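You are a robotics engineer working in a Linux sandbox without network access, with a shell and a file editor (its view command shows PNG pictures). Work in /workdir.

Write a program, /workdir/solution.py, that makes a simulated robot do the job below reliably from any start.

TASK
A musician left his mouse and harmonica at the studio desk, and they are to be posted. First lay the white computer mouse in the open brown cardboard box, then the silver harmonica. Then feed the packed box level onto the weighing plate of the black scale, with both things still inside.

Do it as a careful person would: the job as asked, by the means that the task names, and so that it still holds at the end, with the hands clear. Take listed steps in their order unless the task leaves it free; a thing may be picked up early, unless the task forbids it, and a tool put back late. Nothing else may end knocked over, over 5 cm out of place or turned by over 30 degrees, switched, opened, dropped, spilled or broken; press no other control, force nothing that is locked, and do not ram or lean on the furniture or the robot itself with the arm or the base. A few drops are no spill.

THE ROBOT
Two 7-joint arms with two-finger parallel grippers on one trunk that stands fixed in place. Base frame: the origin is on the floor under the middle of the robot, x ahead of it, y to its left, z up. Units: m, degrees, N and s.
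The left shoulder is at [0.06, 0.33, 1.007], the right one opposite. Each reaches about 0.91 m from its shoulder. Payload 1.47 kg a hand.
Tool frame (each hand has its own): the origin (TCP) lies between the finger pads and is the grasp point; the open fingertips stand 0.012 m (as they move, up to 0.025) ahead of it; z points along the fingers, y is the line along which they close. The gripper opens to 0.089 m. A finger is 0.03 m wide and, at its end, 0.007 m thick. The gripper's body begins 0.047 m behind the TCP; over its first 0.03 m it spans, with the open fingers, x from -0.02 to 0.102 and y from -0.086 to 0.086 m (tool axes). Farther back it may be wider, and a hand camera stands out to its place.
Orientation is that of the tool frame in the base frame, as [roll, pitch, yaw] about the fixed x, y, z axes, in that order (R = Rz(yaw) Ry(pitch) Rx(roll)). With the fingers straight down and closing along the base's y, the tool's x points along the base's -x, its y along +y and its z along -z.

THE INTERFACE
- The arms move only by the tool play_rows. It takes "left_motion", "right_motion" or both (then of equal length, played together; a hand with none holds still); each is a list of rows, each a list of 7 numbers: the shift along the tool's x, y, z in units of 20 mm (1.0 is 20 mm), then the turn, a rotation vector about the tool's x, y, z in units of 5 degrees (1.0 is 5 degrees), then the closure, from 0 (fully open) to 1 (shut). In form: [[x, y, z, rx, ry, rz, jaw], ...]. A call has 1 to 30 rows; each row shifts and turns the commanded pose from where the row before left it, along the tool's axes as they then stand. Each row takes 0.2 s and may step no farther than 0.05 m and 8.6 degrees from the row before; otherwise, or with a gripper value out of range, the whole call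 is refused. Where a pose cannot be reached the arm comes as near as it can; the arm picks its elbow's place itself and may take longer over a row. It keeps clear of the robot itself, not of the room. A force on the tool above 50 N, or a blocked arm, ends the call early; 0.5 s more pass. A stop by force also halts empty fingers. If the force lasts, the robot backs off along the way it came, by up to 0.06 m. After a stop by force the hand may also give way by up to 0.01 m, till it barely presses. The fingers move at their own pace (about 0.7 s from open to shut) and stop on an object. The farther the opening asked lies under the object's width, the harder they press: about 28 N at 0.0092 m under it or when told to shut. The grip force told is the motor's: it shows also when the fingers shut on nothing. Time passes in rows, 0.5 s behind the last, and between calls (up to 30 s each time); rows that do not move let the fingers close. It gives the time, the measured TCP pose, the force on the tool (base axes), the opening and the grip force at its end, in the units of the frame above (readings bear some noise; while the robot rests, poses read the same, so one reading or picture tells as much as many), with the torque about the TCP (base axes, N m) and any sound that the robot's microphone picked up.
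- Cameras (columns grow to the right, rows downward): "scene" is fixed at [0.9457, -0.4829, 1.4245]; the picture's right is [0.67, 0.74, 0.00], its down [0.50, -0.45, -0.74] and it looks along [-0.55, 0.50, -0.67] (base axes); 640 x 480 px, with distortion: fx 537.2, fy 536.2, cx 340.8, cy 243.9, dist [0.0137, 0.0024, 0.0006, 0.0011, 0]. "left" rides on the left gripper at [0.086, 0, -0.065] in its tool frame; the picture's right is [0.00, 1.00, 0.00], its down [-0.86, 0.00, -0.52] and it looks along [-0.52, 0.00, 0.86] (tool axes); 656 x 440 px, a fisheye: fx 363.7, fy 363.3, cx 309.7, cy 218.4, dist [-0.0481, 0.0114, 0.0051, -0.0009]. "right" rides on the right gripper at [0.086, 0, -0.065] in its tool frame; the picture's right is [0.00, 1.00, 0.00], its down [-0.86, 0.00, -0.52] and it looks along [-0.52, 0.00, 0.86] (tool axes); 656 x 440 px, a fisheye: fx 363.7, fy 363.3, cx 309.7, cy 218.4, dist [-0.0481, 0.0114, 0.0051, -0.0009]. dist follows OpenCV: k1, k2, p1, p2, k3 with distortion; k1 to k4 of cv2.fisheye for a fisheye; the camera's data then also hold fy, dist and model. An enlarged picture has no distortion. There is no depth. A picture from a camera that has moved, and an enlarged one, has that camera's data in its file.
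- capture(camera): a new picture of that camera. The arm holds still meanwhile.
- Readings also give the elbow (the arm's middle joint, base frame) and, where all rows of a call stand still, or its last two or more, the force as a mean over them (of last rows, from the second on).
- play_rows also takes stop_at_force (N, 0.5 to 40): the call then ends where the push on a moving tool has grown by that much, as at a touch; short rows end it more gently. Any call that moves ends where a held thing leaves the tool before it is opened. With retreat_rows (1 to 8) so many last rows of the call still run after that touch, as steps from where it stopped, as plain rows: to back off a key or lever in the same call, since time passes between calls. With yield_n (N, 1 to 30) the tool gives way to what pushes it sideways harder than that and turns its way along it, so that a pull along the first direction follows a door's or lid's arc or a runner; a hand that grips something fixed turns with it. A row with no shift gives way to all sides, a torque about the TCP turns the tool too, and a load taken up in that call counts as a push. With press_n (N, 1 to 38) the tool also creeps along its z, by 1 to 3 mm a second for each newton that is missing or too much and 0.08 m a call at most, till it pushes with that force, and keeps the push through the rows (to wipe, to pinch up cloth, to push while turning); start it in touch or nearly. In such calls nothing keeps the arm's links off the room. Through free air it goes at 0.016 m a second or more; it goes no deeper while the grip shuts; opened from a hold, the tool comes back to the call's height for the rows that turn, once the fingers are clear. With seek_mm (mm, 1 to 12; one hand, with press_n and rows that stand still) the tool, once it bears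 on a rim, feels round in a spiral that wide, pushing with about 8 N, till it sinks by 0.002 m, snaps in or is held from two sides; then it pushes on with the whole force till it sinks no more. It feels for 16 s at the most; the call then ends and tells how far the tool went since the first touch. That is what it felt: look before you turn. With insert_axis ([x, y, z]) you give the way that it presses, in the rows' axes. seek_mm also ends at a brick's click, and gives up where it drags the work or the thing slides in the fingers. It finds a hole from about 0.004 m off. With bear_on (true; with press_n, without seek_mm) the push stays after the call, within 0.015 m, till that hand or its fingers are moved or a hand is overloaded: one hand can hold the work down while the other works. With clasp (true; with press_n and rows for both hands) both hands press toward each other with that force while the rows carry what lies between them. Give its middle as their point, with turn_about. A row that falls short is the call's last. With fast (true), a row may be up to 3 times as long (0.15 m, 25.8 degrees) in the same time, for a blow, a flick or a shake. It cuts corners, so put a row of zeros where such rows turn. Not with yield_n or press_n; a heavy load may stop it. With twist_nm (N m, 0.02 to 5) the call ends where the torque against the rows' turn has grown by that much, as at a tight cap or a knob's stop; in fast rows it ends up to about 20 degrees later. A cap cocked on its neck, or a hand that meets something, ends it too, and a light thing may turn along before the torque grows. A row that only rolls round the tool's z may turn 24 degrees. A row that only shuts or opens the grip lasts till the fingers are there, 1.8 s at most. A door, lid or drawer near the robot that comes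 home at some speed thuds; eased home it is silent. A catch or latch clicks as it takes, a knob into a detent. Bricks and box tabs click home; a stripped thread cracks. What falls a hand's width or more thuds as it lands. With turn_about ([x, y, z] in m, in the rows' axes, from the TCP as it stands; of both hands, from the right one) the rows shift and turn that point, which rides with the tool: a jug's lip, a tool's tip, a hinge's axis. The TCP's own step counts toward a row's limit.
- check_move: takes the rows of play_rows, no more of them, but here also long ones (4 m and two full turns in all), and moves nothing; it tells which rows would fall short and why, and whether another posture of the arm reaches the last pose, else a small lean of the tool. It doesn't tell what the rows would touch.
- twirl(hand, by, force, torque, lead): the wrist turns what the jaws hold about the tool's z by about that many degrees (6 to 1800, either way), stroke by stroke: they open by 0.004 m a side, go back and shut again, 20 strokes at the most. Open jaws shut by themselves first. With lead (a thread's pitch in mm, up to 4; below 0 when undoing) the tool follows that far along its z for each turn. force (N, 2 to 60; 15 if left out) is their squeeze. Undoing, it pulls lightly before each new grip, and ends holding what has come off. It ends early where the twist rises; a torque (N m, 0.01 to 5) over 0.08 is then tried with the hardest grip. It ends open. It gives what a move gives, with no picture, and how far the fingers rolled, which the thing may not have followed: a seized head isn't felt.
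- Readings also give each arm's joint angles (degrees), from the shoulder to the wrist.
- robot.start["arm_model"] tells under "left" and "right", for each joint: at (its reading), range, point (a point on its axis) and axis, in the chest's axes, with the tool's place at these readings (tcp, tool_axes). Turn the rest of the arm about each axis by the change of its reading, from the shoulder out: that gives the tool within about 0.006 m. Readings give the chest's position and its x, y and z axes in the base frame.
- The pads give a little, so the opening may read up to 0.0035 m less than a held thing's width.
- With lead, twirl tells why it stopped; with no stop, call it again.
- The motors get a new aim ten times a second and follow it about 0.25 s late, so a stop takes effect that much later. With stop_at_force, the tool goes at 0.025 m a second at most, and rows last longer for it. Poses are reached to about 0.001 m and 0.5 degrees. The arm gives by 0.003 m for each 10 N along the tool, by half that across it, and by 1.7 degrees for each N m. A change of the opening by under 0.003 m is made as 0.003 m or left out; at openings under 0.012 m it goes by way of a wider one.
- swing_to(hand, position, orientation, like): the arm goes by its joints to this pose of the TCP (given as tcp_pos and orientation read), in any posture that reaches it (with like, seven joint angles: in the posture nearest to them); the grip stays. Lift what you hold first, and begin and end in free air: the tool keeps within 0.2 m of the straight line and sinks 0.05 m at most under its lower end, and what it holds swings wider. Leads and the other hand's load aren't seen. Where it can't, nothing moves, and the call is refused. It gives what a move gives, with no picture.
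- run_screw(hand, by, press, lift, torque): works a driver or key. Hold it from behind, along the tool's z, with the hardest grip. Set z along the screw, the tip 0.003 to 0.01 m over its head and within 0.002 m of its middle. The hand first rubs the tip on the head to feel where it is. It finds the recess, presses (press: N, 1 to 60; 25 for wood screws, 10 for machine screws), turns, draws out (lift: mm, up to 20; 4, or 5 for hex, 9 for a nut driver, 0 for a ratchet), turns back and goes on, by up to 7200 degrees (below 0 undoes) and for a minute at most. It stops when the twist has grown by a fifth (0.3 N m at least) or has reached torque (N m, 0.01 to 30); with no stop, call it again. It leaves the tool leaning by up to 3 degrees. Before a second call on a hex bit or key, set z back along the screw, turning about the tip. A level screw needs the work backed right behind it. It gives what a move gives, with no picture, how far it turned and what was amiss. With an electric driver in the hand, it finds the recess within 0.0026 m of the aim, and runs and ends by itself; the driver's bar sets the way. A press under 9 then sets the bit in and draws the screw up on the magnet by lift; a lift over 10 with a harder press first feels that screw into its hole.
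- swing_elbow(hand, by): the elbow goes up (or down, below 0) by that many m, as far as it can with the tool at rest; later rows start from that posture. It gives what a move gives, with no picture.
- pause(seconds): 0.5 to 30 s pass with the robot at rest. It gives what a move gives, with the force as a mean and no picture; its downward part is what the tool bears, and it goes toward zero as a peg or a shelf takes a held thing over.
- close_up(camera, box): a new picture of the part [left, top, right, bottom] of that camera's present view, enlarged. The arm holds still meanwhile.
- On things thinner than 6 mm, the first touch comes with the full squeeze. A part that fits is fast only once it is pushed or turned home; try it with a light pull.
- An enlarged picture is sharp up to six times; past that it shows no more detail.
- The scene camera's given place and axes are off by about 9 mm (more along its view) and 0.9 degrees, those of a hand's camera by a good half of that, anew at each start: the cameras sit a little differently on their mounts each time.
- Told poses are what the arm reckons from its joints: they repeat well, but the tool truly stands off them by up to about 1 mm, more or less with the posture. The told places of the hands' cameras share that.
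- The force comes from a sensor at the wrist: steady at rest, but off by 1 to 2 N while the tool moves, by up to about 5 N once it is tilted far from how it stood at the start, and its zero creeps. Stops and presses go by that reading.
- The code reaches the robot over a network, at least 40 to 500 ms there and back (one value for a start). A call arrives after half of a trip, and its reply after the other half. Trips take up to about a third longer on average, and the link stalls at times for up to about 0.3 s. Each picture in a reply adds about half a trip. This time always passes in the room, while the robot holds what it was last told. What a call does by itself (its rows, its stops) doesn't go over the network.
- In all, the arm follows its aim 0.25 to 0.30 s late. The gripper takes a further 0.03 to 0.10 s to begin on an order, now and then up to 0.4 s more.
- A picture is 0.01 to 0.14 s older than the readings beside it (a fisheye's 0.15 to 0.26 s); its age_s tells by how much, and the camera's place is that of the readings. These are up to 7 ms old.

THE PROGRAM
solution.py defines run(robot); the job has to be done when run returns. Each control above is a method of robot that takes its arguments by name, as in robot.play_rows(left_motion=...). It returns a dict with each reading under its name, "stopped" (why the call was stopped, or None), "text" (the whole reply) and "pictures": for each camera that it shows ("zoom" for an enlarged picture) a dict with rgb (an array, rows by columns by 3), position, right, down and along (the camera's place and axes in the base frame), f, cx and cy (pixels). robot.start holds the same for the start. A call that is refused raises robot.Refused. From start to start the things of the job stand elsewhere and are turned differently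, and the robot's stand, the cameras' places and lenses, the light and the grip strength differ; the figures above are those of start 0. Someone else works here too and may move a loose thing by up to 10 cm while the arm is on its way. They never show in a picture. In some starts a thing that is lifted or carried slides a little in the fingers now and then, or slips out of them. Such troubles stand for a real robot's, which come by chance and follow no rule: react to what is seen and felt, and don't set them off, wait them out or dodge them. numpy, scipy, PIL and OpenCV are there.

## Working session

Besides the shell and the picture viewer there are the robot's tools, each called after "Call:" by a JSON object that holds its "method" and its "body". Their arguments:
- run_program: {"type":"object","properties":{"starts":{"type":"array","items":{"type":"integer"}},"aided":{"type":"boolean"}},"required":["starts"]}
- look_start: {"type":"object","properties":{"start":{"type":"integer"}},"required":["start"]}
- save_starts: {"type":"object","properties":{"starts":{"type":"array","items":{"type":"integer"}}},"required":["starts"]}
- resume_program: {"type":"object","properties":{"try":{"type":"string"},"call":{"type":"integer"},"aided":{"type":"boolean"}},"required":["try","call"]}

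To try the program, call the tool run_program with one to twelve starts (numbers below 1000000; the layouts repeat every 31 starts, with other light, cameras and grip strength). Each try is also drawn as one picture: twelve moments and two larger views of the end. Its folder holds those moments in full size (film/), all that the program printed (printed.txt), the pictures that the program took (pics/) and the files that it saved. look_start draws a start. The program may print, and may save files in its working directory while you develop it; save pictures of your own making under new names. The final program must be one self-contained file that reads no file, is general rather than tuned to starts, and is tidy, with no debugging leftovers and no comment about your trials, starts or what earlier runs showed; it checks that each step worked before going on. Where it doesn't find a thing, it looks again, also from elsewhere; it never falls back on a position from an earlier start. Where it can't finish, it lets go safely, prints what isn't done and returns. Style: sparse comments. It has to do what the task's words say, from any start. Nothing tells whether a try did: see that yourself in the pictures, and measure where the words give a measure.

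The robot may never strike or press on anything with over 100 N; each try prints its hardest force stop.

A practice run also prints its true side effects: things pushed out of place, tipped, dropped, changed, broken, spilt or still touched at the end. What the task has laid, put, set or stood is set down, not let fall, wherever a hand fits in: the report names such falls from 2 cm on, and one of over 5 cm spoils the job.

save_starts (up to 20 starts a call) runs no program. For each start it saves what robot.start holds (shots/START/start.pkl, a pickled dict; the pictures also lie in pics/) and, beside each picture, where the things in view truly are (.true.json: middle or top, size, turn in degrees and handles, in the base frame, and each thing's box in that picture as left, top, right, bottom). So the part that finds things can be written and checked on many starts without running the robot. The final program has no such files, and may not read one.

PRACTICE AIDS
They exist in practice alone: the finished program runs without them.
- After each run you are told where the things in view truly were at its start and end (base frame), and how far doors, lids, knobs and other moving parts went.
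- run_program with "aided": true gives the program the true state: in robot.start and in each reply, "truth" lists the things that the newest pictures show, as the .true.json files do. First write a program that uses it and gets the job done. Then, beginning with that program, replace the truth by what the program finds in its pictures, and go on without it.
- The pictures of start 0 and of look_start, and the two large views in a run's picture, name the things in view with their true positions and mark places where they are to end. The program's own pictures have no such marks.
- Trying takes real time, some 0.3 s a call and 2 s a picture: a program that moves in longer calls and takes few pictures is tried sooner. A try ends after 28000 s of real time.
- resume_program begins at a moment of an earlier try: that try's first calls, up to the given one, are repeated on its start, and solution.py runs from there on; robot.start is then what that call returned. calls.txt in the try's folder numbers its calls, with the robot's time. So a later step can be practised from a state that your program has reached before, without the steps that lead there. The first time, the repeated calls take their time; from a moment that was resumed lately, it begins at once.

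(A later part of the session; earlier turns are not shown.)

```bash
cd /workdir && cat src/e_job.py
```

```text
# ---------------------------------------------------------------- the job

STEPS = {"mouse": "lay the mouse in the box", "harmonica": "lay the harmonica in the box",
         "box": "set the packed box on the scale"}
HOME = {side: (0.33, 0.22 * SIDE[side], 1.12) for side in HANDS}
# Places to look from: the hand, its distance from the desk's back, its y and its z.
LOOKOUTS = [("left", 0.33, 0.18, 1.12), ("right", 0.33, -0.17, 1.12)]
MORE_LOOKOUTS = [("right", 0.22, -0.05, 1.05), ("left", 0.22, 0.12, 1.05),
                 ("right", 0.3, -0.36, 1.08), ("left", 0.3, 0.36, 1.08)]


class Job:
    def __init__(self, robot):
        readings = dict(robot.start)
        self.robot = robot
        self.hands = {side: Hand(robot, side, readings) for side in HANDS}
        self.layout = Layout()
        self.finder = Finder(self.layout)
        self.doubted = set()

    # ------------------------------------------------------------ looking

    def other(self, hand):
        return self.hands["left" if hand.side == "right" else "right"]

    def park(self, hand, work_y, facing=None):
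        """Bring a hand out of the way of work at this y, facing a point if one is given."""
        sign = SIDE[hand.side]
        place = np.array([0.32, sign * np.clip(sign * work_y + 0.34, 0.32, 0.6), 1.1])
        pose = pose_at(place, bearing(hand.side, place) - 150 * sign)
        hand.travel(pose if facing is None else viewpoint(hand.side, place, facing),
                    self.layout.back)

    def look_from(self, side, distance, y, z):
        hand, back = self.hands[side], self.layout.back
        if abs(hand.read("joint angles")[2]) > 45:
            hand.travel(unwound(side, pose_at(HOME[side], 180)), back)
            hand.lift_elbow()
        hand.travel(unwound(side, pose_at((max(back - distance, 0.3), y, z), 180)), back)
        if hand.opening < FULL_OPEN:
            hand.grip(FULL_OPEN)
        return hand.look()

    def size_up_room(self):
        """Draw both hands back, and find the back of the desk from there."""
        views = []
        for hand in self.hands.values():
            hand.rise(1.1)
            home = pose_at(HOME[hand.side], hand.pose[3])
            # Tipped back, the camera has a light ground behind the fingertips that locate it.
            hand.move(compose(home, pose_at((0, 0, 0), 0, (0, -15))), slack=0.05)
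            hand.look()
            hand.move(home, slack=0.05)
            views += [hand.look(), hand.view_of_start()]
        for hand in self.hands.values():
            hand.lift_elbow()
        back, length = find_back(views)
        if length < 0.03:
            raise Setback("cannot see how far the desk is free")
        self.layout.back = back

    def survey(self):
        """Find all things afresh, looking from more places while one is in doubt."""
        layout, finder = self.layout, self.finder
        if layout.back is None:
            self.size_up_room()
        inner_first = sorted(LOOKOUTS, key=lambda at: SIDE[at[0]] * self.hands[at[0]].pose[1])
        views = [self.look_from(*lookout) for lookout in inner_first]
        merits = {}

        def look_for(names):
            for name in names:
                sighting = finder.search_desk(name, views)
                merits[name] = finder.merit(name, sighting)
                if merits[name] > PLAUSIBLE[name]:
                    layout.things[name] = sighting.pose

        def below(least):
            return [name for name in merits if merits[name] <= least[name]]

        look_for(("box", "scale"))
        back, length = find_back(views)
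        layout.back = back if length > 0.06 and abs(back - layout.back) < 0.04 else layout.back
        bases = {name: layout.things[name] for name in merits if name not in below(PLAUSIBLE)}
        layout.clutter = find_clutter(views, layout.back, bases)
        look_for(ITEMS)
        for side, *place in MORE_LOOKOUTS:
            if below(CONVINCING):
                self.park(self.other(self.hands[side]), place[1])
                views.append(self.look_from(side, *place))
                look_for(below(CONVINCING))
        if below(PLAUSIBLE):
            raise Setback("cannot see the " + " or the ".join(below(PLAUSIBLE)))

    def confirm(self, name, hand, load=()):
        """The thing's pose as seen from close above; it has to be about where it was."""
        before = self.layout.things[name]
        sighting = self.finder.search_near(name, [hand.look().hiding(load)])
        if sighting.quality < PLAUSIBLE[name]:
            self.finder.rule_out(name)
            raise Setback(f"the {name} is not where it was")
        sighting.pose[3] = before[3] + wrap(sighting.pose[3] - before[3], 180)
        self.layout.move(name, sighting.pose)
        if offset(sighting.pose, before) > 0.025:
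            raise Setback(f"the {name} has moved")
        return sighting.pose

    def seems_gone(self, name, view):
        """A last glance from very close, where little shows; it is heeded once in a row."""
        if name in self.doubted:
            self.doubted.remove(name)
            return False
        pose = self.layout.things[name]
        fits = [refine(model, [view], pose) for model in self.finder.models(name)]
        if all(fit.score < (PLAUSIBLE[name] - 0.08) * fit.seen or gap(fit.pose, pose) > 0.016
               for fit in fits):
            self.doubted.add(name)
        return name in self.doubted

    def confirm_scale(self, hand, load):
        """The held box hides the scale, so the idle hand looks whether it has stayed put."""
        before, watcher = self.layout.things["scale"], self.other(hand)
        self.park(watcher, hand.pose[1], facing=before[:3])
        parts = [*finger_parts(hand.opening), PALM, BACK_BLOCK, CAMERA_MOUNT]
        view = watcher.look().hiding([*load, *(to_world(hand.pose, part) for part in parts)])
        sighting = self.finder.search_near("scale", [view])
        if (gap(sighting.pose, before) > 0.025
                and sighting.quality > max(refine("scale", [view], before).quality + 0.2, 0.6)):
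            self.layout.move("scale", sighting.pose)
            raise Setback("the scale has moved")

    # ------------------------------------------------------------ handling

    def close_in(self, name, hand, grasp, opening):
        """Bring the hand to hover over a grasp, and look at the thing again from there."""
        high, hover = approach(hand.side, grasp, self.layout.things[name])[:2]
        hand.travel(high, self.layout.back)
        hand.grip(opening)
        hand.move(hover, slack=0.01)
        return self.confirm(name, hand)

    def opening_for(self, name, grasp):
        """On a second go the fingers open wider where there is room, to allow for a poor look."""
        for spare in (0.024, 0.012):
            opening = min(OPENING[name] + spare, FULL_OPEN - 0.003)
            points = to_world(grasp, hand_points(opening, HELD_WIDTH[name]))
            if self.layout.tries(name) > 1 and room(points, self.layout.blocks(name)) > 0.008:
                return opening
        return OPENING[name]

    def take(self, name, hold):
        hand, layout = self.hands[hold.side], self.layout
        planned = unwound(hand.side, compose(layout.things[name], hold.grip))
        opening = self.opening_for(name, planned)
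        grasp = compose(self.close_in(name, hand, planned, opening), hold.grip)
        grasp[3] = planned[3] + wrap(grasp[3] - planned[3])
        if room(to_world(grasp, hand_points(opening, HELD_WIDTH[name])), layout.blocks(name)) < 0:
            raise Setback(f"there is no room for the fingers at the {name}")
        hand.move(approach(hand.side, grasp, layout.things[name])[2], slack=0.01)
        if hand.feel(grasp) and hand.pose[2] > grasp[2] + 0.005:
            raise Setback(f"the fingers met something on the way to the {name}")
        if self.seems_gone(name, hand.look()):
            raise Setback(f"the {name} does not seem to be between the fingers")
        hand.grip(SQUEEZE[name])
        if not hand.holds(name):
            hand.grip(opening)
            self.finder.rule_out(name)
            raise Setback(f"the fingers missed the {name}")
        self.finder.note_handled(name)

    def deliver(self, name, hold):
        hand, layout = self.hands[hold.side], self.layout
        base = "scale" if name == "box" else "box"
        plan = layout.plan_delivery(name, hold, hand.pose, layout.goals(name))
        if plan is None:
            raise Setback(f"there is no way to bring the {name} to the {base}")
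        goal = relative(layout.things[base], plan.end)
        hand.carry(name, *plan.route)
        load = [to_world(compose(hand.pose, inverse(hold.grip)), BODY_POINTS[name])]
        if name == "box":
            self.confirm_scale(hand, load)
        else:
            self.confirm("box", hand, load)
        end = compose(layout.things[base], goal)
        hand.carry(name, pose_at((*end[:2], plan.route[-1][2]), end[3], end[4:]))
        hand.lower(name, end)
        if hand.pose[2] > end[2] + 0.02:
            raise Setback(f"the {name} came down on something")
        self.finder.fallen.discard(name)

    def release(self, name, hold):
        """Note where the thing now lies, and open the fingers."""
        hand, layout = self.hands[hold.side], self.layout
        layout.move(name, layout.resting(name, compose(hand.pose, inverse(hold.grip))))
        hand.grip(OPENING[name])

    def put_back(self, name, hold):
        """Set a held thing down on a free place near where it came from."""
        hand, layout = self.hands[hold.side], self.layout
        plan = layout.plan_delivery(name, hold, hand.pose, layout.spots_around(name)[:8])
        with suppress(Setback, self.robot.Refused):
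            if plan:
                hand.carry(name, *plan.route)
        with suppress(Setback):
            pose = hand.pose
            hand.lower(name, shifted(pose, (0, 0, DESK + hold.grip[2] - pose[2])), creep=0.04)

    def transfer(self, name, plan):
        hold, hand, sign = plan.hold, self.hands[plan.hold.side], SIDE[plan.hold.side]
        self.park(self.other(hand), min(plan.route[0][1], plan.end[1], key=lambda y: sign * y))
        self.layout.attempts[kind_of(name, hold.side, hold.grip)] += 1
        self.take(name, hold)
        try:
            self.deliver(name, hold)
        except (Setback, self.robot.Refused):
            if hand.holds(name):
                self.put_back(name, hold)
            raise
        finally:
            self.release(name, hold)

    def nudge(self, name):
        """With the fingertips, push a perched thing over or slide a hemmed-in one into the open."""
        layout, before = self.layout, self.layout.things[name]
        perched = layout.perched(name, before)
        plan = layout.plan_topple(name) if perched else layout.plan_drag(name)
        if plan is None:
            raise Setback(f"there is no way to get at the {name}")
        side, touch, shift = plan
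        hand = self.hands[side]
        self.park(self.other(hand), touch[1])
        touch = shifted(touch, self.close_in(name, hand, touch, 0.04)[:3] - before[:3])
        hand.grip(0.0)
        hand.move(shifted(touch, (0, 0, 0.03)), slack=0.01)
        if perched:
            if hand.feel(touch):
                raise Setback(f"the fingers met something beside the {name}")
            hand.feel(shifted(touch, shift))
            self.finder.rule_out(name)
        elif hand.feel(shifted(touch, (0, 0, -0.008)), creep=0.02, force=3.0):
            hand.wipe(shift)
        else:
            raise Setback(f"the fingers missed the {name}")
        self.finder.note_handled(name)
        layout.things[name] = shifted(layout.things[name], shift)

    # ------------------------------------------------------------ deciding

    def left_to_do(self):
        todo = [name for name in ITEMS if not self.layout.in_box(name)]
        return todo + ["box"] if todo or not self.layout.box_on_plate() else []

    def next_step(self):
        """Take the next step; the result tells whether there was one."""
        todo, layout = self.left_to_do(), self.layout
        for name in STEPS:
            # What fell into its place is set down once more, properly, if the fingers fit.
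            wanted = name in todo or name in self.finder.fallen and layout.tries(name) < 3
            plan = layout.plan_transfer(name) if wanted else None
            if plan:
                self.transfer(name, plan)
            elif name not in todo:
                self.finder.fallen.discard(name)
                continue
            elif name in ITEMS:
                self.nudge(name)
            else:
                raise Setback("there is no room to carry the box")
            return True
        return False

    def work(self):
        """Do the job; the result lists the steps that are not done."""
        for _ in range(16):
            try:
                for hand in self.hands.values():
                    hand.rise()
                self.survey()
                if not self.next_step():
                    return []
            except (Setback, self.robot.Refused) as trouble:
                print(f"Looking again: {trouble}.")
        for hand in self.hands.values():
            with suppress(Setback, self.robot.Refused):
                hand.rise()
        return self.left_to_do()


def run(robot):
    undone = Job(robot).work()
    print("Not done: " + "; ".join(STEPS[name] for name in undone) if undone else "Done.")
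```

```bash
cd /workdir && cat src/a_geom.py src/c2_find.py src/d_hand.py
```

```text
"""Pack the mouse and the harmonica into the box, then set the box on the scale.

A pose is [x, y, z, yaw, lean_x, lean_y] in metres and degrees: a turn about the vertical,
then a lean (a level rotation vector). A thing's origin is the middle of its underside and
its x runs along its length. A hand's yaw points to its camera and is not wrapped.
"""
from collections import Counter
from contextlib import suppress
from copy import copy
from dataclasses import dataclass
from itertools import product
from operator import itemgetter

import cv2
import numpy as np
from scipy.spatial.transform import Rotation

DESK = 0.76
DESK_DEPTH = 0.36
HANDS = ("left", "right")
SIDE = {"left": 1, "right": -1}
FULL_OPEN = 0.089
FINGERS_DOWN = np.diag([1.0, -1.0, -1.0])

# Length, width, height and corner radius.
SIZE = {
    "mouse": (0.103, 0.059, 0.026, 0.022),
    "harmonica": (0.088, 0.025, 0.018, 0.002),
    "box": (0.19, 0.15, 0.04, 0.0),
    "scale": (0.22, 0.17, 0.018, 0.018),
}
ITEMS = ("mouse", "harmonica")
CARD = 0.003
# In the scale's frame, whose x points away from its display.
PLATE = (0.018, 0.0, 0.018)
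DISPLAY = (-0.083, 0.0, 0.018)
TARE_BUTTON = (-0.086, -0.055, 0.0)


class Setback(Exception):
    """A step did not work out; the job goes on from a fresh look."""


def wrap(angle, period=360.0):
    return (angle + period / 2) % period - period / 2


def unit(vectors):
    return vectors / np.linalg.norm(vectors, axis=-1, keepdims=True)


def pose_at(point, yaw=0.0, lean=(0.0, 0.0)):
    return np.array([*point, yaw, *lean], float)


def shifted(pose, by):
    return pose + np.r_[by, 0.0, 0.0, 0.0]


def axes(pose):
    zero = np.zeros_like(pose[..., 3])
    lean = Rotation.from_rotvec(np.stack([pose[..., 4], pose[..., 5], zero], -1), degrees=True)
    turn = Rotation.from_rotvec(np.stack([zero, zero, pose[..., 3]], -1), degrees=True)
    return (lean * turn).as_matrix()


def to_world(pose, points):
    points = np.asarray(points, float)
    origin = pose[..., None, :3] if points.ndim == 2 else pose[..., :3]
    return points @ np.swapaxes(axes(pose), -1, -2) + origin


def to_local(pose, points):
    return (points - pose[:3]) @ axes(pose)


def pose_from(point, matrix, near_yaw):
    up = matrix[:, 2]
    hinge = np.array([-up[1], up[0], 0.0])
    sine = np.linalg.norm(hinge)
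    lean = hinge * np.degrees(np.arctan2(sine, up[2])) / max(sine, 1e-12)
    ahead = Rotation.from_rotvec(-lean, degrees=True).apply(matrix[:, 0])
    yaw = np.degrees(np.arctan2(ahead[1], ahead[0]))
    return pose_at(point, near_yaw + wrap(yaw - near_yaw), lean[:2])


def compose(frame, local):
    return pose_from(to_world(frame, local[:3]), axes(frame) @ axes(local), frame[3] + local[3])


def relative(frame, pose):
    return pose_from(to_local(frame, pose[:3]), axes(frame).T @ axes(pose), pose[3] - frame[3])


def inverse(pose):
    return relative(pose, np.zeros(6))


def gap(a, b):
    return float(np.linalg.norm(a[:2] - b[:2]))


def offset(a, b):
    """About how far a thing's outline moves between two poses; half turns don't count."""
    return gap(a, b) + abs(wrap(a[3] - b[3], 180)) / 900


def tilt(pose):
    return float(np.hypot(pose[4], pose[5]))


def outline(length, width, radius, count, z=0.0):
    """Evenly spaced points round a rounded rectangle, and their outward normals."""
    turn = np.radians(np.add.outer([0, 90, 180, 270], np.linspace(0, 90, 7)))
    signs = np.array([[1, 1], [-1, 1], [-1, -1], [1, -1]])
    centres = signs * [length / 2 - radius, width / 2 - radius]
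    normals = np.stack([np.cos(turn), np.sin(turn)], -1)
    path = np.dstack([centres[:, None] + radius * normals, normals]).reshape(-1, 4)
    path = np.vstack([path, path[:1]])
    run = np.r_[0, np.cumsum(np.linalg.norm(np.diff(path[:, :2], axis=0), axis=1) + 1e-9)]
    stops = (np.arange(count) + 0.5) / count * run[-1]
    x, y, nx, ny = (np.interp(stops, run, column) for column in path.T)
    return np.c_[x, y, np.full(count, z)], np.c_[nx, ny, np.zeros(count)]


def lattice(half_x, half_y, nx, ny, z=0.0):
    xs, ys = np.linspace(-half_x, half_x, nx), np.linspace(-half_y, half_y, ny)
    return np.array([(x, y, z) for x in xs for y in ys])


def body_points(name):
    length, width, height, radius = SIZE[name]
    count = int((length + width) / 0.003)
    rings = [outline(length, width, radius, count, z)[0] for z in (0.0, height)]
    return np.vstack(rings + [lattice(length / 3, width / 3, 7, 5)])


def tip_ahead(opening):
    """How far the fingertips stand ahead of the TCP; they advance as the jaws close."""
    return np.sqrt(0.055 ** 2 - (opening / 2 - 0.009) ** 2) - 0.030


def loft(sections, step):
    """Surface points of a solid given by its sections (z, x0, x1, y0, y1)."""
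    points = []
    for a, b in zip(np.array(sections[:-1]), np.array(sections[1:])):
        for z, x0, x1, y0, y1 in np.linspace(a, b, int(np.abs(a - b).max() / step) + 2):
            xs = np.linspace(x0, x1, int((x1 - x0) / step) + 2)
            ys = np.linspace(y0, y1, int((y1 - y0) / step) + 2)
            points += [*product(xs, (y0, y1), [z]), *product((x0, x1), ys[1:-1], [z])]
    return np.array(points) @ FINGERS_DOWN


def finger_parts(opening):
    t, y = tip_ahead(opening), opening / 2
    pad = [(t, -0.016, 0.016, y, y + 0.007), (t - 0.024, -0.016, 0.016, y, y + 0.01),
           (t - 0.04, -0.016, 0.016, y, y + 0.02)]
    link = [(t - 0.036, -0.012, 0.012, y, y + 0.02),
            (t - 0.06, -0.009, 0.009, y + 0.01, y + 0.042),
            (t - 0.07, -0.009, 0.009, y + 0.01, y + 0.042), (-0.095, -0.009, 0.009, 0.03, 0.05)]
    parts = [loft(pad, 0.006), loft(link, 0.01)]
    return parts + [part * [1, -1, 1] for part in parts]


PALM = loft([(-0.047, -0.02, 0.02, -0.045, 0.045), (-0.09, -0.03, 0.03, -0.054, 0.054),
             (-0.16, -0.041, 0.041, -0.056, 0.056), (-0.27, -0.04, 0.04, -0.04, 0.04)], 0.02)
BACK_BLOCK = loft([(-0.075, -0.063, -0.03, -0.018, 0.018),
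                   (-0.125, -0.063, -0.03, -0.018, 0.018)], 0.015)
CAMERA_MOUNT = loft([(-0.054, 0.092, 0.098, -0.015, 0.015), (-0.075, 0.072, 0.113, -0.015, 0.015),
                     (-0.095, 0.065, 0.1, -0.015, 0.015), (-0.13, 0.035, 0.05, -0.008, 0.008)],
                    0.015)


def hand_points(opening, held_width):
    """Surface points of the open hand, and of its pads where they will close to."""
    pads = finger_parts(held_width)[::2]
    return np.vstack([*finger_parts(opening), *pads, PALM, BACK_BLOCK, CAMERA_MOUNT])


# ---------------------------------------------------------------- finding

# The quality of a sighting from which on it is trusted, and below which it is dismissed.
CONVINCING = {"box": 0.6, "scale": 0.6, "mouse": 0.78, "harmonica": 0.78}
PLAUSIBLE = {"box": 0.38, "scale": 0.4, "mouse": 0.6, "harmonica": 0.55}


class Finder:
    """Finds the things of a layout in pictures.

    A handled thing has been moved by a hand. It counts as fallen until it is set down by feel.
    """

    def __init__(self, layout):
        self.layout = layout
        self.decoys = {name: [] for name in SIZE}
        self.handled = set()
        self.fallen = set()

    def note_handled(self, name):
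        self.handled.add(name)
        self.fallen.add(name)

    def models(self, name):
        return (name, "upturned") if name == "harmonica" and name in self.handled else (name,)

    def fit(self, name, model, view, pose):
        resting = self.layout.resting
        sighting = refine(model, [view], resting(name, pose))
        if abs(resting(name, sighting.pose)[2] - sighting.pose[2]) > 0.002:
            sighting = refine(model, [view], resting(name, sighting.pose))
        if name == "box" and name in self.handled:
            leaning = refine(model, [view], pose, (0.007, 0.007, 0, 2, 5, 5), 12, propped)
            if tilt(leaning.pose) > 3 and leaning.quality > sighting.quality + 0.08:
                return leaning
        return sighting

    def rule_out(self, name):
        if name in ITEMS:
            self.decoys[name].append(self.layout.things[name])

    def handicap(self, name, pose):
        """What counts against a place where the thing cannot be or has been mistaken before."""
        decoys, things, solids = list(self.decoys[name]), self.layout.things, self.layout.fixtures()
        if name == "harmonica" and "scale" in things:
            decoys.append(to_world(things["scale"], DISPLAY))
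        if name == "harmonica" and "mouse" in self.handled:
            solids.append(Block(things["mouse"], *SIZE["mouse"]))
        mistaken = any(np.linalg.norm(pose[:3] - decoy[:3]) < 0.015 for decoy in decoys)
        return 0.3 * (mistaken or room(pose[None, :3], solids) < -0.006)

    def merit(self, name, sighting):
        return sighting.quality - self.handicap(name, sighting.pose)

    def rank(self, name, model, view, sighting):
        """Steep views count for more, and a thing is presumed to lie flat and to stay put."""
        pose, known = sighting.pose, self.layout.things.get(name)
        stayed = known is not None and offset(pose, known) < 0.015
        slant = gap(view.position, pose) / (view.position[2] - DESK)
        return (sighting.score - self.handicap(name, pose) + 0.1 * stayed - 0.06 * slant
                - 0.25 * (model == "upturned"))

    def search(self, name, views, area, models):
        """The best sighting in an area (x0, x1, y0, y1)."""
        known, options = self.layout.things.get(name), []
        heights = [DESK] + [DESK + SIZE["scale"][2]] * (name == "box" and name in self.handled)
        for view, model in product(views, models):
            seeds = [] if known is None else [known]
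            for z in heights:
                seeds += scan(model, view, area, z, 3 if name in ITEMS else 2)
            for seed in seeds:
                sighting = self.fit(name, model, view, seed)
                # A part of the box fits in several ways, so the other views have a say.
                support = sum(refine(model, [other], sighting.pose).score
                              for other in views if name == "box" and other is not view)
                options.append((self.rank(name, model, view, sighting) + support, sighting))
        return max(options, key=first)[1]

    def search_perched(self, name, views, area, flat):
        """A sighting free in height and lean if the views together demand it, else the flat one."""
        layout, box = self.layout, self.layout.things["box"]
        views = [view.aligned("box", box) for view in views]
        seeds = [seed for view in views[:2] for seed in scan(name, view, area, DESK + 0.022, 2)]
        seeds.append(pose_at((*layout.things[name][:2], DESK + 0.035), layout.things[name][3]))
        if name == "mouse":
            seeds += [compose(seed, pose_at((0, 0.013 * sign, 0.01), 0, (75 * sign, 0)))
                      for seed in seeds for sign in (1, -1)]
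        fits = [refine(name, views, seed, (0.012, 0.012, 0.012, 10, 25, 25), 12) for seed in seeds]
        best = max(fits, key=lambda fit: self.merit(name, fit) * fit.seen)
        gain = self.merit(name, best) - self.merit(name, refine(name, views, flat.pose))
        points = to_world(best.pose, BODY_POINTS[name])
        outside = Block(box, *SIZE["box"][:2], 1).distance(points)
        across_rim = outside.min() < -0.006 and outside.max() > 0.003
        borne = name == "mouse" or room(points, layout.blocks(name)) < 0.005
        if not (layout.perched(name, best.pose) and borne and best.quality > 0.45
                and gain > (0.1 if across_rim else 0.28)):
            return flat
        ratings = [rate(name, view, best.pose[None])[:, 0] for view in views]
        return Sighting(best.pose, *max(ratings, key=first))

    def search_near(self, name, views):
        known = self.layout.things[name]
        if len(views) == 1 and self.layout.perched(name, known):
            return refine(name, views, known, (0.005, 0.005, 0, 3, 3, 3))
        area = np.repeat(known[:2], 2) + (-0.13, 0.13, -0.13, 0.13)
        flat = self.search(name, views, area, self.models(name))
        if len(views) > 1 and name in ITEMS and name in self.fallen:
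            return self.search_perched(name, views, area, flat)
        return flat

    def search_desk(self, name, views):
        things, back = self.layout.things, self.layout.back
        if name == "scale" and "box" in things:
            views = [view.hiding([to_world(things["box"], BODY_POINTS["box"])]) for view in views]
        near = self.search_near(name, views) if name in things else None
        if near and self.merit(name, near) > CONVINCING[name]:
            return near
        far = self.search(name, views, (back - 0.45, back, -0.6, 0.6), (name,))
        stays = name in self.handled or near and self.merit(name, near) > PLAUSIBLE[name]
        return near if stays and self.merit(name, far) <= CONVINCING[name] else far


# ---------------------------------------------------------------- moving

class Hand:
    """One arm with its gripper and camera. Both hands share the latest readings."""

    def __init__(self, robot, side, readings):
        self.robot, self.side, self.readings = robot, side, readings
        self.opening = FULL_OPEN
        self.brightest = 0
        self.mount = np.zeros(3)
        self.start_pose = self.pose
        self.view_of(robot.start["pictures"][side], self.start_pose)

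    def read(self, quantity):
        return self.readings[f"{self.side}_{quantity}"]

    @property
    def pose(self):
        point = np.array(self.read("tcp_pos"), float)
        tool = Rotation.from_euler("xyz", self.read("orientation"), degrees=True).as_matrix()
        yaw = bearing(self.side, point) + SIDE[self.side] * self.read("joint angles")[6]
        return pose_from(point, tool @ FINGERS_DOWN, yaw)

    def holds(self, name):
        least, most = GRIPPED_WIDTH[name]
        return self.opening < least and least < self.read("gripper_width") < most

    def play(self, poses, **options):
        """Follow the poses; the result tells why the arm stopped early, if it did."""
        tools = axes(poses) @ FINGERS_DOWN
        closure = 1 - self.opening / FULL_OPEN
        rows = [[*(shift @ a / 0.02), *(Rotation.from_matrix(a.T @ b).as_rotvec(degrees=True) / 5),
                 closure] for shift, a, b in zip(np.diff(poses[:, :3], axis=0), tools, tools[1:])]
        for part in np.array_split(rows, (len(rows) + 29) // 30):
            reply = self.robot.play_rows(**{f"{self.side}_motion": part.tolist()}, **options)
            self.readings.update(reply)
            if reply["stopped"]:
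                return reply["stopped"]
        return None

    def move(self, *waypoints, step=0.04, turn=8.0, slack=0.005):
        stopped = self.play(along([self.pose, *waypoints], step, turn))
        miss = relative(waypoints[-1], self.pose)
        if stopped or np.linalg.norm(miss[:3]) > slack or np.linalg.norm(miss[3:]) > 600 * slack:
            raise Setback(f"the {self.side} hand fell short: {stopped or 'out of reach'}")

    def feel(self, target, creep=0.0, force=4.0):
        """Go down until something is touched, creeping over the last stretch."""
        pose = self.pose
        near = shifted(target, (0, 0, np.clip(pose[2] - target[2], 0, creep)))
        poses = np.vstack([along([pose, near], 0.004, 3), along([near, target], 0.0015, 3)[1:]])
        return self.play(poses, stop_at_force=force)

    def carry(self, name, *waypoints):
        try:
            self.move(*waypoints, step=0.02, turn=5.0, slack=0.008)
        finally:
            self.check_hold(name)

    def lower(self, name, end, creep=0.018):
        """Set the held thing down by feel."""
        self.feel(shifted(end, (0, 0, -0.008)), creep)
        self.check_hold(name)

    def check_hold(self, name):
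        if not self.holds(name):
            raise Setback(f"the {name} slipped out of the fingers")

    def wipe(self, shift):
        """Press down lightly and move along the desk."""
        pose = self.pose
        self.play(along([pose] * 4 + [shifted(pose, shift)], 0.005, 3), press_n=5,
                  insert_axis=(-axes(pose)[2] @ FINGERS_DOWN).tolist())

    def grip(self, opening):
        self.opening = opening
        self.play(np.array([self.pose] * 2))

    def rise(self, height=TRAVEL_HEIGHT):
        pose = self.pose
        if pose[2] < height - 0.005:
            lifts = [raised(self.side, pose, min(z, height)) for z in (pose[2] + 0.04, height)]
            self.move(*lifts, slack=0.03)

    def travel(self, target, back):
        """Go over everything to a high pose, turning only well in front of the desk's back."""
        self.rise()
        ends = [shifted(pose, (min(back - 0.17 - pose[0], 0), 0, 0))
                for pose in (self.pose, target)]
        self.move(*ends, target, slack=0.03)

    def lift_elbow(self):
        """Bring the elbow up, where the joints have room to both sides."""
        pose, sign = self.pose, SIDE[self.side]
        ahead = bearing(self.side, pose)
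        with suppress(self.robot.Refused):
            self.readings.update(self.robot.swing_to(
                hand=self.side, position=self.read("tcp_pos"), orientation=self.read("orientation"),
                like=[-sign * ahead, -30, 0, 120, 0, 90, sign * (pose[3] - ahead)]))

    def view_of(self, picture, pose):
        width = self.read("gripper_width")
        if width > FULL_OPEN - 0.002:
            self.brightest = np.maximum(self.brightest, picture["rgb"])
            mount = mount_offset({**picture, "rgb": self.brightest}, pose)
            self.mount = self.mount if mount is None else mount
        view = View(picture, axes(pose) @ self.mount)
        return view.hiding([to_world(pose, part) for part in finger_parts(width)])

    def view_of_start(self):
        return self.view_of(self.robot.start["pictures"][self.side], self.start_pose)

    def look(self):
        return self.view_of(self.robot.capture(camera=self.side)["pictures"][self.side], self.pose)
```

```bash
cd /workdir && cat src/b_see.py; cat t3.py; ls; ls -d */ | head -50
```

```text
# ---------------------------------------------------------------- seeing

class View:
    """A hand camera's picture as colour layers, NaN where the view is blocked."""

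    def __init__(self, picture, mount_shift=0.0):
        self.picture = picture
        self.position = np.asarray(picture["position"], float) + mount_shift
        self.frame = np.array([picture[k] for k in ("right", "down", "along")], float)
        smooth = cv2.GaussianBlur(np.asarray(picture["rgb"], np.float32), (0, 0), 0.8)
        red, green, blue = cv2.split(np.log(smooth + 8))
        warm = red - blue
        wood = (warm > 0.45) & (red > 4.2)
        light = red - (np.median(red[wood]) if wood.any() else 5.0)
        self.layers = {
            "light": light,
            "warm": warm,
            "hue": red - 1.55 * green + 0.55 * blue,
            "rim": 2 * green - red,
            "dull": np.max([warm, -2 * warm - 0.3, np.minimum(-1.5 * light - 0.8, 0.75)], 0
                           ).clip(None, 1.0),
            "comb": light + warm,
        }

    def pixels(self, points):
        p = self.picture
        x, y, z = np.moveaxis((points - self.position) @ self.frame.T, -1, 0)
        radius = np.hypot(x, y) + 1e-9
        angle = np.minimum(np.arctan2(radius, z), 1.5)
        bent = angle * np.polyval([*p["dist"][3::-1], 1.0], angle ** 2) / radius
        return np.stack([p["cx"] + p["f"] * bent * x, p["cy"] + p["fy"] * bent * y], -1)

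    def hiding(self, solids):
        """The same view without the pixels that these convex point sets cover."""
        mask = np.zeros(self.layers["light"].shape, np.uint8)
        for points in solids:
            cv2.fillConvexPoly(mask, cv2.convexHull(np.int32(self.pixels(points))), 1)
        hidden = cv2.dilate(mask, np.ones((9, 9), np.uint8)) > 0
        other = copy(self)
        other.layers = {k: np.where(hidden, np.float32("nan"), v) for k, v in self.layers.items()}
        return other

    def aligned(self, name, pose):
        """The same view, shifted so that it agrees with the others on where this thing is."""
        other, sighting = copy(self), refine(name, [self], pose)
        if sighting.quality > 0.45:
            other.position = self.position + pose[:3] - sighting.pose[:3]
        return other

    def sample(self, layer, points):
        where = np.float32(self.pixels(points))
        return cv2.remap(self.layers[layer], where, None, cv2.INTER_LINEAR, borderValue=np.nan)


def step_up(value, scale):
    return np.tanh(value / scale)


# Each model lists its tests as (weight, votes); votes run from -1 to 1, one row per probe.

def box_model(at, fine):
    rim, out = outline(0.187, 0.147, 0.0, 96 if fine else 32, SIZE["box"][2])
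    top = at("rim", rim)
    inner, outer = (step_up(top - at("rim", rim + d * out), 0.12) for d in (-0.005, 0.005))
    inside = at("hue", rim - 0.012 * out)
    return [(1.0, inner), (1.0, outer), (1.0, np.minimum(inner, outer)),
            (0.7, step_up(at("hue", rim + 0.03 * out) - inside, 0.04)),
            (0.5, step_up(at("warm", rim) - 0.3, 0.1))]


def scale_model(at, fine):
    edge, out = outline(*SIZE["scale"][:2], SIZE["scale"][3], 64 if fine else 24, 0.016)
    within = at("light", edge - 0.005 * out)
    display = lattice(0.008, 0.025, 2, 4) + DISPLAY
    return [(2.0, step_up(at("light", edge + 0.005 * out) - within - 0.15, 0.7)),
            (1.0, step_up(-0.6 - at("light", edge - 0.012 * out), 0.2)),
            (1.0, step_up(0.4 - at("dull", display), 0.15))]


def pale_thing(at, edge, out, middle, span, contrast):
    tests = [(1.0, step_up(0.42 - at("dull", middle), 0.12)),
             (0.5, step_up(0.12 - np.abs(at("hue", middle)), 0.05))]
    for d in span:
        outer, inner = edge + d * out, edge - d * out
        rise = step_up(np.maximum(at("dull", outer) - at("dull", inner) - 0.03,
                                  0.5 * (at("light", inner) - at("light", outer)) - 0.1), contrast)
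        opposite = np.roll(rise, len(rise) // 2, 0)
        tests += [(1.2 / len(span), rise), (1.2 / len(span), np.minimum(rise, opposite))]
    return tests


def mouse_model(at, fine):
    edge, out = outline(0.102, 0.058, 0.022, 48 if fine else 20, 0.012)
    middle = lattice(0.035, 0.015, 4, 3, 0.02)
    tests = pale_thing(at, edge, out, middle, (0.003, 0.007) if fine else (0.007,), 0.12)
    return tests + [(0.5, step_up(at("light", middle) + 0.25, 0.2))]


def harmonica_model(at, fine):
    edge, out = outline(0.076, 0.022, 0.002, 40 if fine else 18, 0.016)
    middle = lattice(0.03, 0.006, 5, 2, 0.018)
    tests = pale_thing(at, edge, out, middle, (0.003, 0.006) if fine else (0.006,), 0.25)
    comb, cover = (at("dull", lattice(x, 0.004, 2, 2, 0.016)) for x in (0.043, 0.032))
    return tests + [(1.0, step_up((comb - cover).min(0, keepdims=True) - 0.1, 0.2))]


def upturned_model(at, fine):
    """The harmonica on a long edge: the rims of its covers, with the wooden comb at both ends."""
    def rows(layer, length, count, ys, z=0.024):
        return np.array([at(layer, lattice(length, 0, count, 1, z) + (0, y, 0)) for y in ys])

    count = 8 if fine else 4
    rims = rows("dull", 0.033, count, (-0.007, 0.007))
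    beside = rows("dull", 0.033, count, (-0.014, 0.014))
    around = rows("dull", 0.033, count, (-0.028, 0.028))
    silver = rims.min(0)
    beyond = rows("dull", 0.046, 2, (-0.007, 0, 0.007)).min(0)
    comb = rows("comb", 0.0405, 2, (0,))[0]
    return [(1.5, step_up(around.min(0) - silver - 0.08, 0.15)),
            (0.5, step_up(beside.max(0) - silver - 0.08, 0.15)),
            (0.5, step_up(around - rims + 0.05, 0.15).mean(0)),
            (1.5, step_up((beyond - silver[[0, -1]]).min(0, keepdims=True) - 0.05, 0.15)),
            (1.0, step_up(comb - rows("comb", 0.034, 2, (0,))[0], 0.2)),
            (1.0, step_up(comb - rows("comb", 0.0405, 2, (-0.008, 0.008)).max(0), 0.15)),
            (0.5, step_up(comb - rows("comb", 0.049, 2, (0,))[0], 0.15))]


def fingertips_model(at, fine):
    inner, outer = np.array([(0.014, 0.0445, -0.0115), (0.014, 0.0525, -0.0115)])
    tests = []
    for a, b, out in ((inner, outer, (0, 0, -1)), (inner, inner - (0.026, 0, 0), (0, -0.7, -0.7)),
                      (outer, outer + (0, 0, 0.018), (0, 1, 0))):
        edge = np.linspace(a, b, 8)[1:-1]
        for d in (0.0007, 0.002, 0.004):
            off, on = (np.vstack([side, side * (1, -1, 1)])
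                       for side in (edge + d * np.array(out), edge - d * np.array(out)))
            tests.append((1.0, step_up(at("light", off) - at("light", on), 0.9)))
    return tests


# The model, the yaws to scan and the height at which its outline lies.
MODELS = {
    "box": (box_model, np.arange(0, 180, 3), 0.04),
    "scale": (scale_model, np.arange(0, 360, 6), 0.016),
    "mouse": (mouse_model, np.arange(0, 180, 10), 0.014),
    "harmonica": (harmonica_model, np.arange(0, 180, 7.5), 0.017),
    "upturned": (upturned_model, np.arange(0, 180, 4), 0.024),
    "fingertips": (fingertips_model, (), 0.0),
}


def tally(tests):
    """The weighted mean vote, with unseen probes counting nothing, and the share seen."""
    total = sum(weight for weight, _ in tests)
    score = sum(weight * np.nansum(votes, 0) / len(votes) for weight, votes in tests)
    seen = sum(weight * np.isfinite(votes).mean(0) for weight, votes in tests)
    return score / total, seen / total


def desk_map(area, cell, z):
    xs, ys = np.arange(*area[:2], cell), np.arange(*area[2:], cell)
    return np.stack(np.broadcast_arrays(xs[:, None], ys, z), -1)


def scan(name, view, area, z, count):
    """The likeliest places of a thing that stands at height z with its middle in the area."""
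    model, yaws, height = MODELS[name]
    cell = 0.003
    pad = int((0.16 if name in ("box", "scale") else 0.08) / cell)
    grid = desk_map(np.add(area, pad * cell * np.array([-1, 1, -1, 1])), cell, z + height)
    layers = {k: view.sample(k, grid) for k in view.layers}
    stride = 2 if name == "scale" else 1
    places = grid[pad:-pad:stride, pad:-pad:stride]
    rows, columns = np.subtract(grid.shape[:2], 2 * pad)
    scores = []
    for yaw in yaws:
        def at(layer, points):
            offsets = np.rint(to_world(pose_at((0, 0, 0), yaw), points)[:, :2] / cell) + pad
            return np.array([layers[layer][i:i + rows:stride, j:j + columns:stride]
                             for i, j in offsets.astype(int)])
        scores.append(tally(model(at, False))[0])
    best, turn = np.max(scores, 0), np.argmax(scores, 0)
    found = []
    for _ in range(count):
        peak = np.unravel_index(best.argmax(), best.shape)
        found.append(pose_at((*places[peak][:2], z), yaws[turn[peak]]))
        best[np.linalg.norm(places - places[peak], axis=-1) < 0.025] = -1
    return found


def rate(name, view, poses):
    """How well each pose explains the view, and how much of the thing it shows."""
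    frames, origins = np.swapaxes(axes(poses), 1, 2), poses[:, None, :3]
    if name == "mouse":
        # Its outline is that of a rounded body: the slice through its middle that faces the eye.
        half = np.divide(SIZE[name][:3], 2)
        middles = origins + half[2] * frames[:, 2:]
        eye = unit(np.sum(frames * (view.position - middles), -1) / half)
        across = unit(np.cross(eye, (1, 0, 0)))
        frames = np.stack([np.cross(across, eye), across, eye], 1) * half / half[:, None] @ frames
        origins = middles - half[2] * frames[:, 2:]
    return np.array(tally(MODELS[name][0](
        lambda layer, points: view.sample(layer, points @ frames + origins).T, True)))


@dataclass
class Sighting:
    pose: np.ndarray
    score: float
    seen: float

    @property
    def quality(self):
        return self.score / max(self.seen, 0.45)


def propped(poses):
    """Leaning poses of the box, each with its lowest corner on the desk."""
    poses = poses.copy()
    poses[:, 2] = DESK + np.abs(axes(poses)[:, 2, :2]) @ SIZE["box"][:2] / 2
    return poses


def refine(name, views, pose, spread=(0.004, 0.004, 0, 4, 0, 0), rounds=7, settle=np.copy):
    """Fit a pose to the views by the cross-entropy method."""
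    def rating(poses):
        return np.mean([rate(name, view, poses) for view in views], 0)

    noise = np.random.default_rng(0).standard_normal((rounds, 120, 6))
    shape = np.diag(np.array(spread, float))
    for draws in noise:
        poses = settle(pose + np.vstack([draws, -draws]) @ shape)
        score, seen = rating(poses)
        elite = poses[np.argsort(-score / np.maximum(seen, 0.3))[:24]]
        values, vectors = np.linalg.eigh(0.7 * np.cov((elite - pose).T) + 0.15 * shape.T @ shape)
        pose, shape = elite.mean(0), (vectors * np.sqrt(values.clip(0))).T
    return Sighting(pose, *rating(pose[None])[:, 0])


def mount_offset(picture, hand_pose):
    """How far the camera truly sits from its told place, from where the open fingertips show."""
    tips = refine("fingertips", [View(picture)], hand_pose, (0.006, 0.006, 0.006, 0, 0, 0), 9)
    return -to_local(hand_pose, tips.pose[:3]) if tips.quality > 0.55 else None


def find_back(views):
    """The x of the equipment along the desk's back: the longest line from wood to black."""
    grid = desk_map((0.4, 1.1, -0.7, 0.8), 0.002, DESK)
    edges = []
    for view in views:
        light, warm = view.sample("light", grid), view.sample("warm", grid)
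        wood, black = (light > -0.7) & (warm > 0.5), light < -0.9
        edges.append(np.nan_to_num(light[:-4] - light[4:]).clip(0, 1.5) * wood[:-4] * black[4:])
    run = np.cumsum(cv2.blur(np.max(edges, 0), (1, 7)), axis=1) * 0.002
    # The best 0.26 m of each line is left out, as one loose thing may account for it.
    length = run[:, -1] - (run[:, 130:] - run[:, :-130]).max(1)
    return grid[2 + length.argmax(), 0, 0], length.max()


def find_clutter(views, back, known):
    """Footprints (x0, x1, y0, y1) of the large black things that stand before the desk's back."""
    cell = 0.004
    grid = desk_map((back - 0.34, back - 0.05, -0.7, 0.7), cell, DESK + 0.015)
    light, warm = (np.array([view.sample(k, grid) for view in views]) for k in ("light", "warm"))
    pale = (light > -0.2) | ((light > -0.9) & (warm > 0.5))
    black = ~pale.any(0) & np.isfinite(light).any(0)
    for name, pose in known.items():
        local = np.abs(to_local(pose, grid)[..., :2])
        black &= (local > np.divide(SIZE[name][:2], 2) + 0.012).any(-1)
    black = cv2.morphologyEx(np.uint8(black), cv2.MORPH_OPEN, np.ones((7, 7), np.uint8))
    return [(grid[top, 0, 0], back, grid[0, left, 1], grid[0, left + wide - 1, 1])
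            for left, top, wide, _, area in cv2.connectedComponentsWithStats(black)[2][1:]
            if area * cell ** 2 > 0.003]
import time,sys
exec(open('t1.py').read().split("if __name__")[0]+open('src/c_plan.py').read())
def lay(s):
    T=cam.truth(s);L=Layout();L.things={n:tp(T,n) for n in NM};dx=T['kitchen scale']['centre'][0]-.55
    L.back=.818+dx;m=dict(centre=[.717+dx,.402+T['kitchen scale']['centre'][1]],yaw=-92);L.clutter=[(m["centre"][0]-.048,L.back,m["centre"][1]-.11,m["centre"][1]+.11)]
    return L
def sim(L,out):
    for n in ('mouse','harmonica','box'):
        for k in range(3):
            t=time.time();P=h=L.plan_transfer(n)
            if h: break
            d=L.plan_drag(n) if n!='box' else None
            if not d: out.append(f'{n[0]} FAIL');return False
            out.append(f'DRAG {n[0]} {d[0][0]} {(d[2][:2]*100).round().tolist()} lean{tilt(d[1]):.0f} {time.time()-t:.1f}s');L.things[n]=shifted(L.things[n],d[2])
        else: out.append('FAIL3');return False
        h=P.hold;st=unwound(h.side,compose(L.things[n],h.grip));end=P.end;r=P.route;c=0
        out.append(f'{n[0]}:{h.side[0]} u{h.grip[0]*1000:.0f} l{h.grip[4]:.0f},{h.grip[5]:.0f} c{h.cost:.1f} d{end[3]-st[3]:.0f} z{(r[0][2]-st[2])*1000:.0f} {time.time()-t:.1f}s')
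        L.things[n]=compose(end,inverse(h.grip))
    return True
if __name__=='__main__':
  print(len(SHUT_HAND),{k:len(v) for k,v in GRIPS.items()})
  for s in range(31):
    out=[];sim(lay(s),out);print(s,' | '.join(out))
base.py
build.sh
cam.py
data.py
e1.py
e2.py
e3.py
e4.py
e5.py
e6.py
e7.py
ed.py
gm.py
lg.py
mont.py
o0.pkl
o1.pkl
o2.txt
o3.txt
o6.txt
pics
res.py
runs
sets.py
sh.py
sh2.py
shots
solution.py
src
src_v1
src_v2
start0
summ.py
sweep.py
t1.py
t10.py
t11.py
t12.py
t13.py
t14.py
t15.py
t16.py
t17.py
t2.py
t20.py
t21.py
t22.py
t23.py
t24.py
t25.py
t3.py
t4.py
t5.py
t6.py
t7.py
t8.py
t9.py
v
pics/
runs/
shots/
src/
src_v1/
src_v2/
start0/
v/
```

```bash
cd /workdir && ls runs | tail -12; ls runs/015_start46 | head -40; cat sh.py; cat lg.py; python3 lg.py 015_start46 0 120 | grep -v travel | head -40
```

```text
014_start42
014_start44
015_start32
015_start37
015_start38
015_start39
015_start40
015_start45
015_start46
015_start50
015_start52
015_start53
calls.txt
film
film.png
look000.pkl
look001.pkl
look002.pkl
look003.pkl
look004.pkl
look005.pkl
look006.pkl
look007.pkl
look008.pkl
look009.pkl
look010.pkl
look011.pkl
look012.pkl
look013.pkl
look014.pkl
look015.pkl
look016.pkl
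look017.pkl
look018.pkl
look019.pkl
look020.pkl
look021.pkl
look022.pkl
look023.pkl
look024.pkl
look025.pkl
look026.pkl
look027.pkl
look028.pkl
look029.pkl
look030.pkl
look031.pkl
look032.pkl
look033.pkl
look034.pkl
look035.pkl
look036.pkl
exec(open('data.py').read())
# sh.py run:look,look ... -> v/a.png with truth (green)
ims=[]
for a in sys.argv[1:]:
    r,ks=a.split(':')
    for k in ks.split(','):
        d=pickle.load(open('runs/%s/look%03d.pkl'%(r,int(k)),'rb'));d['pic']['rgb']=cv2.imdecode(d['pic'].pop('png'),1)
        v=view(d);T={}
        for n,(nm,o) in NM.items():
            t=d['truth'].get(nm)
            if t: T[n]=pose_at((*t['centre'][:2],t['foot_top_z'][0]),t['yaw']+o)
        im=draw(d,v,T);cv2.putText(im,'%s %s %s t%.0f'%(r,k,d['tags'][0],d['t']),(5,15),0,0.5,(0,255,255),1);ims.append(im)
cv2.imwrite('v/a.png',mont(ims,2 if len(ims)>1 else 1))
import sys,re
# lg.py run t0 t1 : compact move log
r=sys.argv[1];t0=float(sys.argv[2]) if len(sys.argv)>2 else 0;t1=float(sys.argv[3]) if len(sys.argv)>3 else 1e9;t=0
for l in open('runs/%s/moves.txt'%r):
    if l[0]!='#':
        t=float(l.split()[0])
        m=re.match(r'(\S+ \S \S+ \S+) -> (\[.*?\]) miss (\[.*?\]) (w\S+) F(\[.*?\]) J(\[.*?\]) (.*)',l)
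        p=eval(m[2]);ms=eval(m[3]);F=eval(m[5])
        s=m[1]+' %.3f %.3f %.3f %.0f %.0f %.0f '%tuple(p)+m[4]
        if max(map(abs,ms))>2: s+=' miss '+' '.join('%.0f'%x for x in ms)+' J'+' '.join('%.0f'%x for x in eval(m[6]))
        if max(map(abs,F))>3: s+=' F'+m[5]
        s+=' '+m[7][:int(sys.argv[4]) if len(sys.argv)>4 else 20]
    else:
        s=l.strip() if 'TRUTH' in l else re.sub(r'\[([^\]]*)\]',lambda m:' '.join('%.3g'%x for x in eval(m[0])),l.strip()).replace('search ','',1)
    if t0<=t<=t1: print(s)
1.3 l rise n2 0.396 0.548 1.100 180 0 -0 w0.0887 
4.0 l size_up_room n9 0.330 0.219 1.120 180 0 15 w0.0887 
5.7 l size_up_room n2 0.330 0.221 1.120 180 -0 -0 w0.0887 
7.7 r rise n4 0.429 -0.273 1.100 180 -0 -0 w0.0887 
9.1 r size_up_room n3 0.330 -0.220 1.120 180 0 15 w0.0887 
10.8 r size_up_room n2 0.330 -0.220 1.120 180 0 0 w0.0887 
# box look_for look 9 0.554 -0.05 0.76 92 0 0 q0.85 seen1.00 ERR -4 -5 0 1
# scale look_for look 9 0.548 -0.355 0.76 0.485 0 0 q0.90 seen1.00 ERR -2 -5 0 0
# mouse look_for look 9 0.563 0.173 0.76 11.3 0 0 q0.93 seen1.00 ERR -2 -2 -3 -1
# harmonica look_for look 9 0.753 -0.328 0.76 120 0 0 q0.84 seen1.00 ERR -2 -3 0 2
# TRUTH {'com': ([0.565, 0.175, 0.776], -78.0, 0), 'har': ([0.755, -0.325, 0.769], -62.0, 0), 'mai': ([0.558, -0.045, 0.78], 91.0, 0)}
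45.6 r close_in n1 0.562 0.171 0.979 11 2 -12 w0.0779 
47.8 r close_in n3 0.561 0.173 0.882 11 2 -12 w0.0779 
# mouse confirm look 10 0.564 0.176 0.76 11.3 0 0 q0.92 seen1.00 ERR -1 1 -3 -1
49.7 r take n2 0.561 0.176 0.840 12 3 -12 w0.0779 
54.1 r take n14 0.561 0.175 0.790 11 2 -12 w0.0779 
55.9 r take n1 0.561 0.176 0.790 11 2 -12 w0.0585 
58.7 r carry n9 0.553 0.056 0.845 6 1 -12 w0.0585 
60.1 r carry n1 0.554 0.057 0.845 6 1 -12 w0.0887 
61.4 r release n1 0.554 0.057 0.844 6 1 -12 w0.0775 
63.4 r rise n5 0.553 0.058 0.980 6 1 -12 w0.0775 
70.2 r look_from n1 0.481 -0.170 1.120 180 -0 -0 w0.0887 
# box search_desk look 13 0.554 -0.05 0.76 92 0 0 q0.87 seen1.00 ERR -4 -5 0 1
# scale search_desk look 13 0.548 -0.355 0.76 0.407 0 0 q0.90 seen1.00 ERR -2 -5 0 0
# mouse search_desk look 13 0.535 0.125 0.76 16.3 0 0 q0.94 seen1.00 ERR -2 -2 0 0
# harmonica search_desk look 13 0.753 -0.328 0.76 118 0 0 q0.84 seen1.00 ERR -2 -3 0 0
# TRUTH {'com': ([0.537, 0.127, 0.775], 106.0, 175), 'har': ([0.755, -0.325, 0.769], -62.0, 0), 'mai': ([0.558, -0.045, 0.78], 91.0, 0)}
85.4 l close_in n1 0.535 0.125 0.980 -164 -0 -0 w0.0860 
86.8 l close_in n3 0.534 0.125 0.878 -164 -0 0 w0.0860 
# mouse confirm look 14 0.538 0.127 0.76 16 0 0 q0.89 seen1.00 ERR 1 0 0 0
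88.7 l take n2 0.538 0.127 0.837 -164 0 -0 w0.0860 
92.4 l take n14 0.538 0.127 0.788 -164 -0 -0 w0.0860 
94.3 l take n1 0.538 0.127 0.788 -164 0 0 w0.0581 
97.5 l carry n11 0.552 -0.022 0.842 -178 -0 -0 w0.0581 
# box confirm look 16 0.557 -0.045 0.76 91.2 0 0 q0.90 seen0.57 ERR -1 0 0 0
99.4 l carry n1 0.556 -0.016 0.841 -179 -0 0 w0.0581 
104.9 l lower n24 0.558 -0.017 0.788 -179 0 -0 w0.0581 miss 2 -0 5 0 0 -0 J31 39 5 93 -5 49 -141 stopped in row 24 (l
106.1 l release n1 0.558 -0.016 0.789 -179 0 -0 w0.0779 
108.1 l rise n6 0.556 -0.016 0.979 -179 0 -0 w0.0779 
112.0 l look_from n1 0.482 0.180 1.121 -180 0 0 w0.0887 
```

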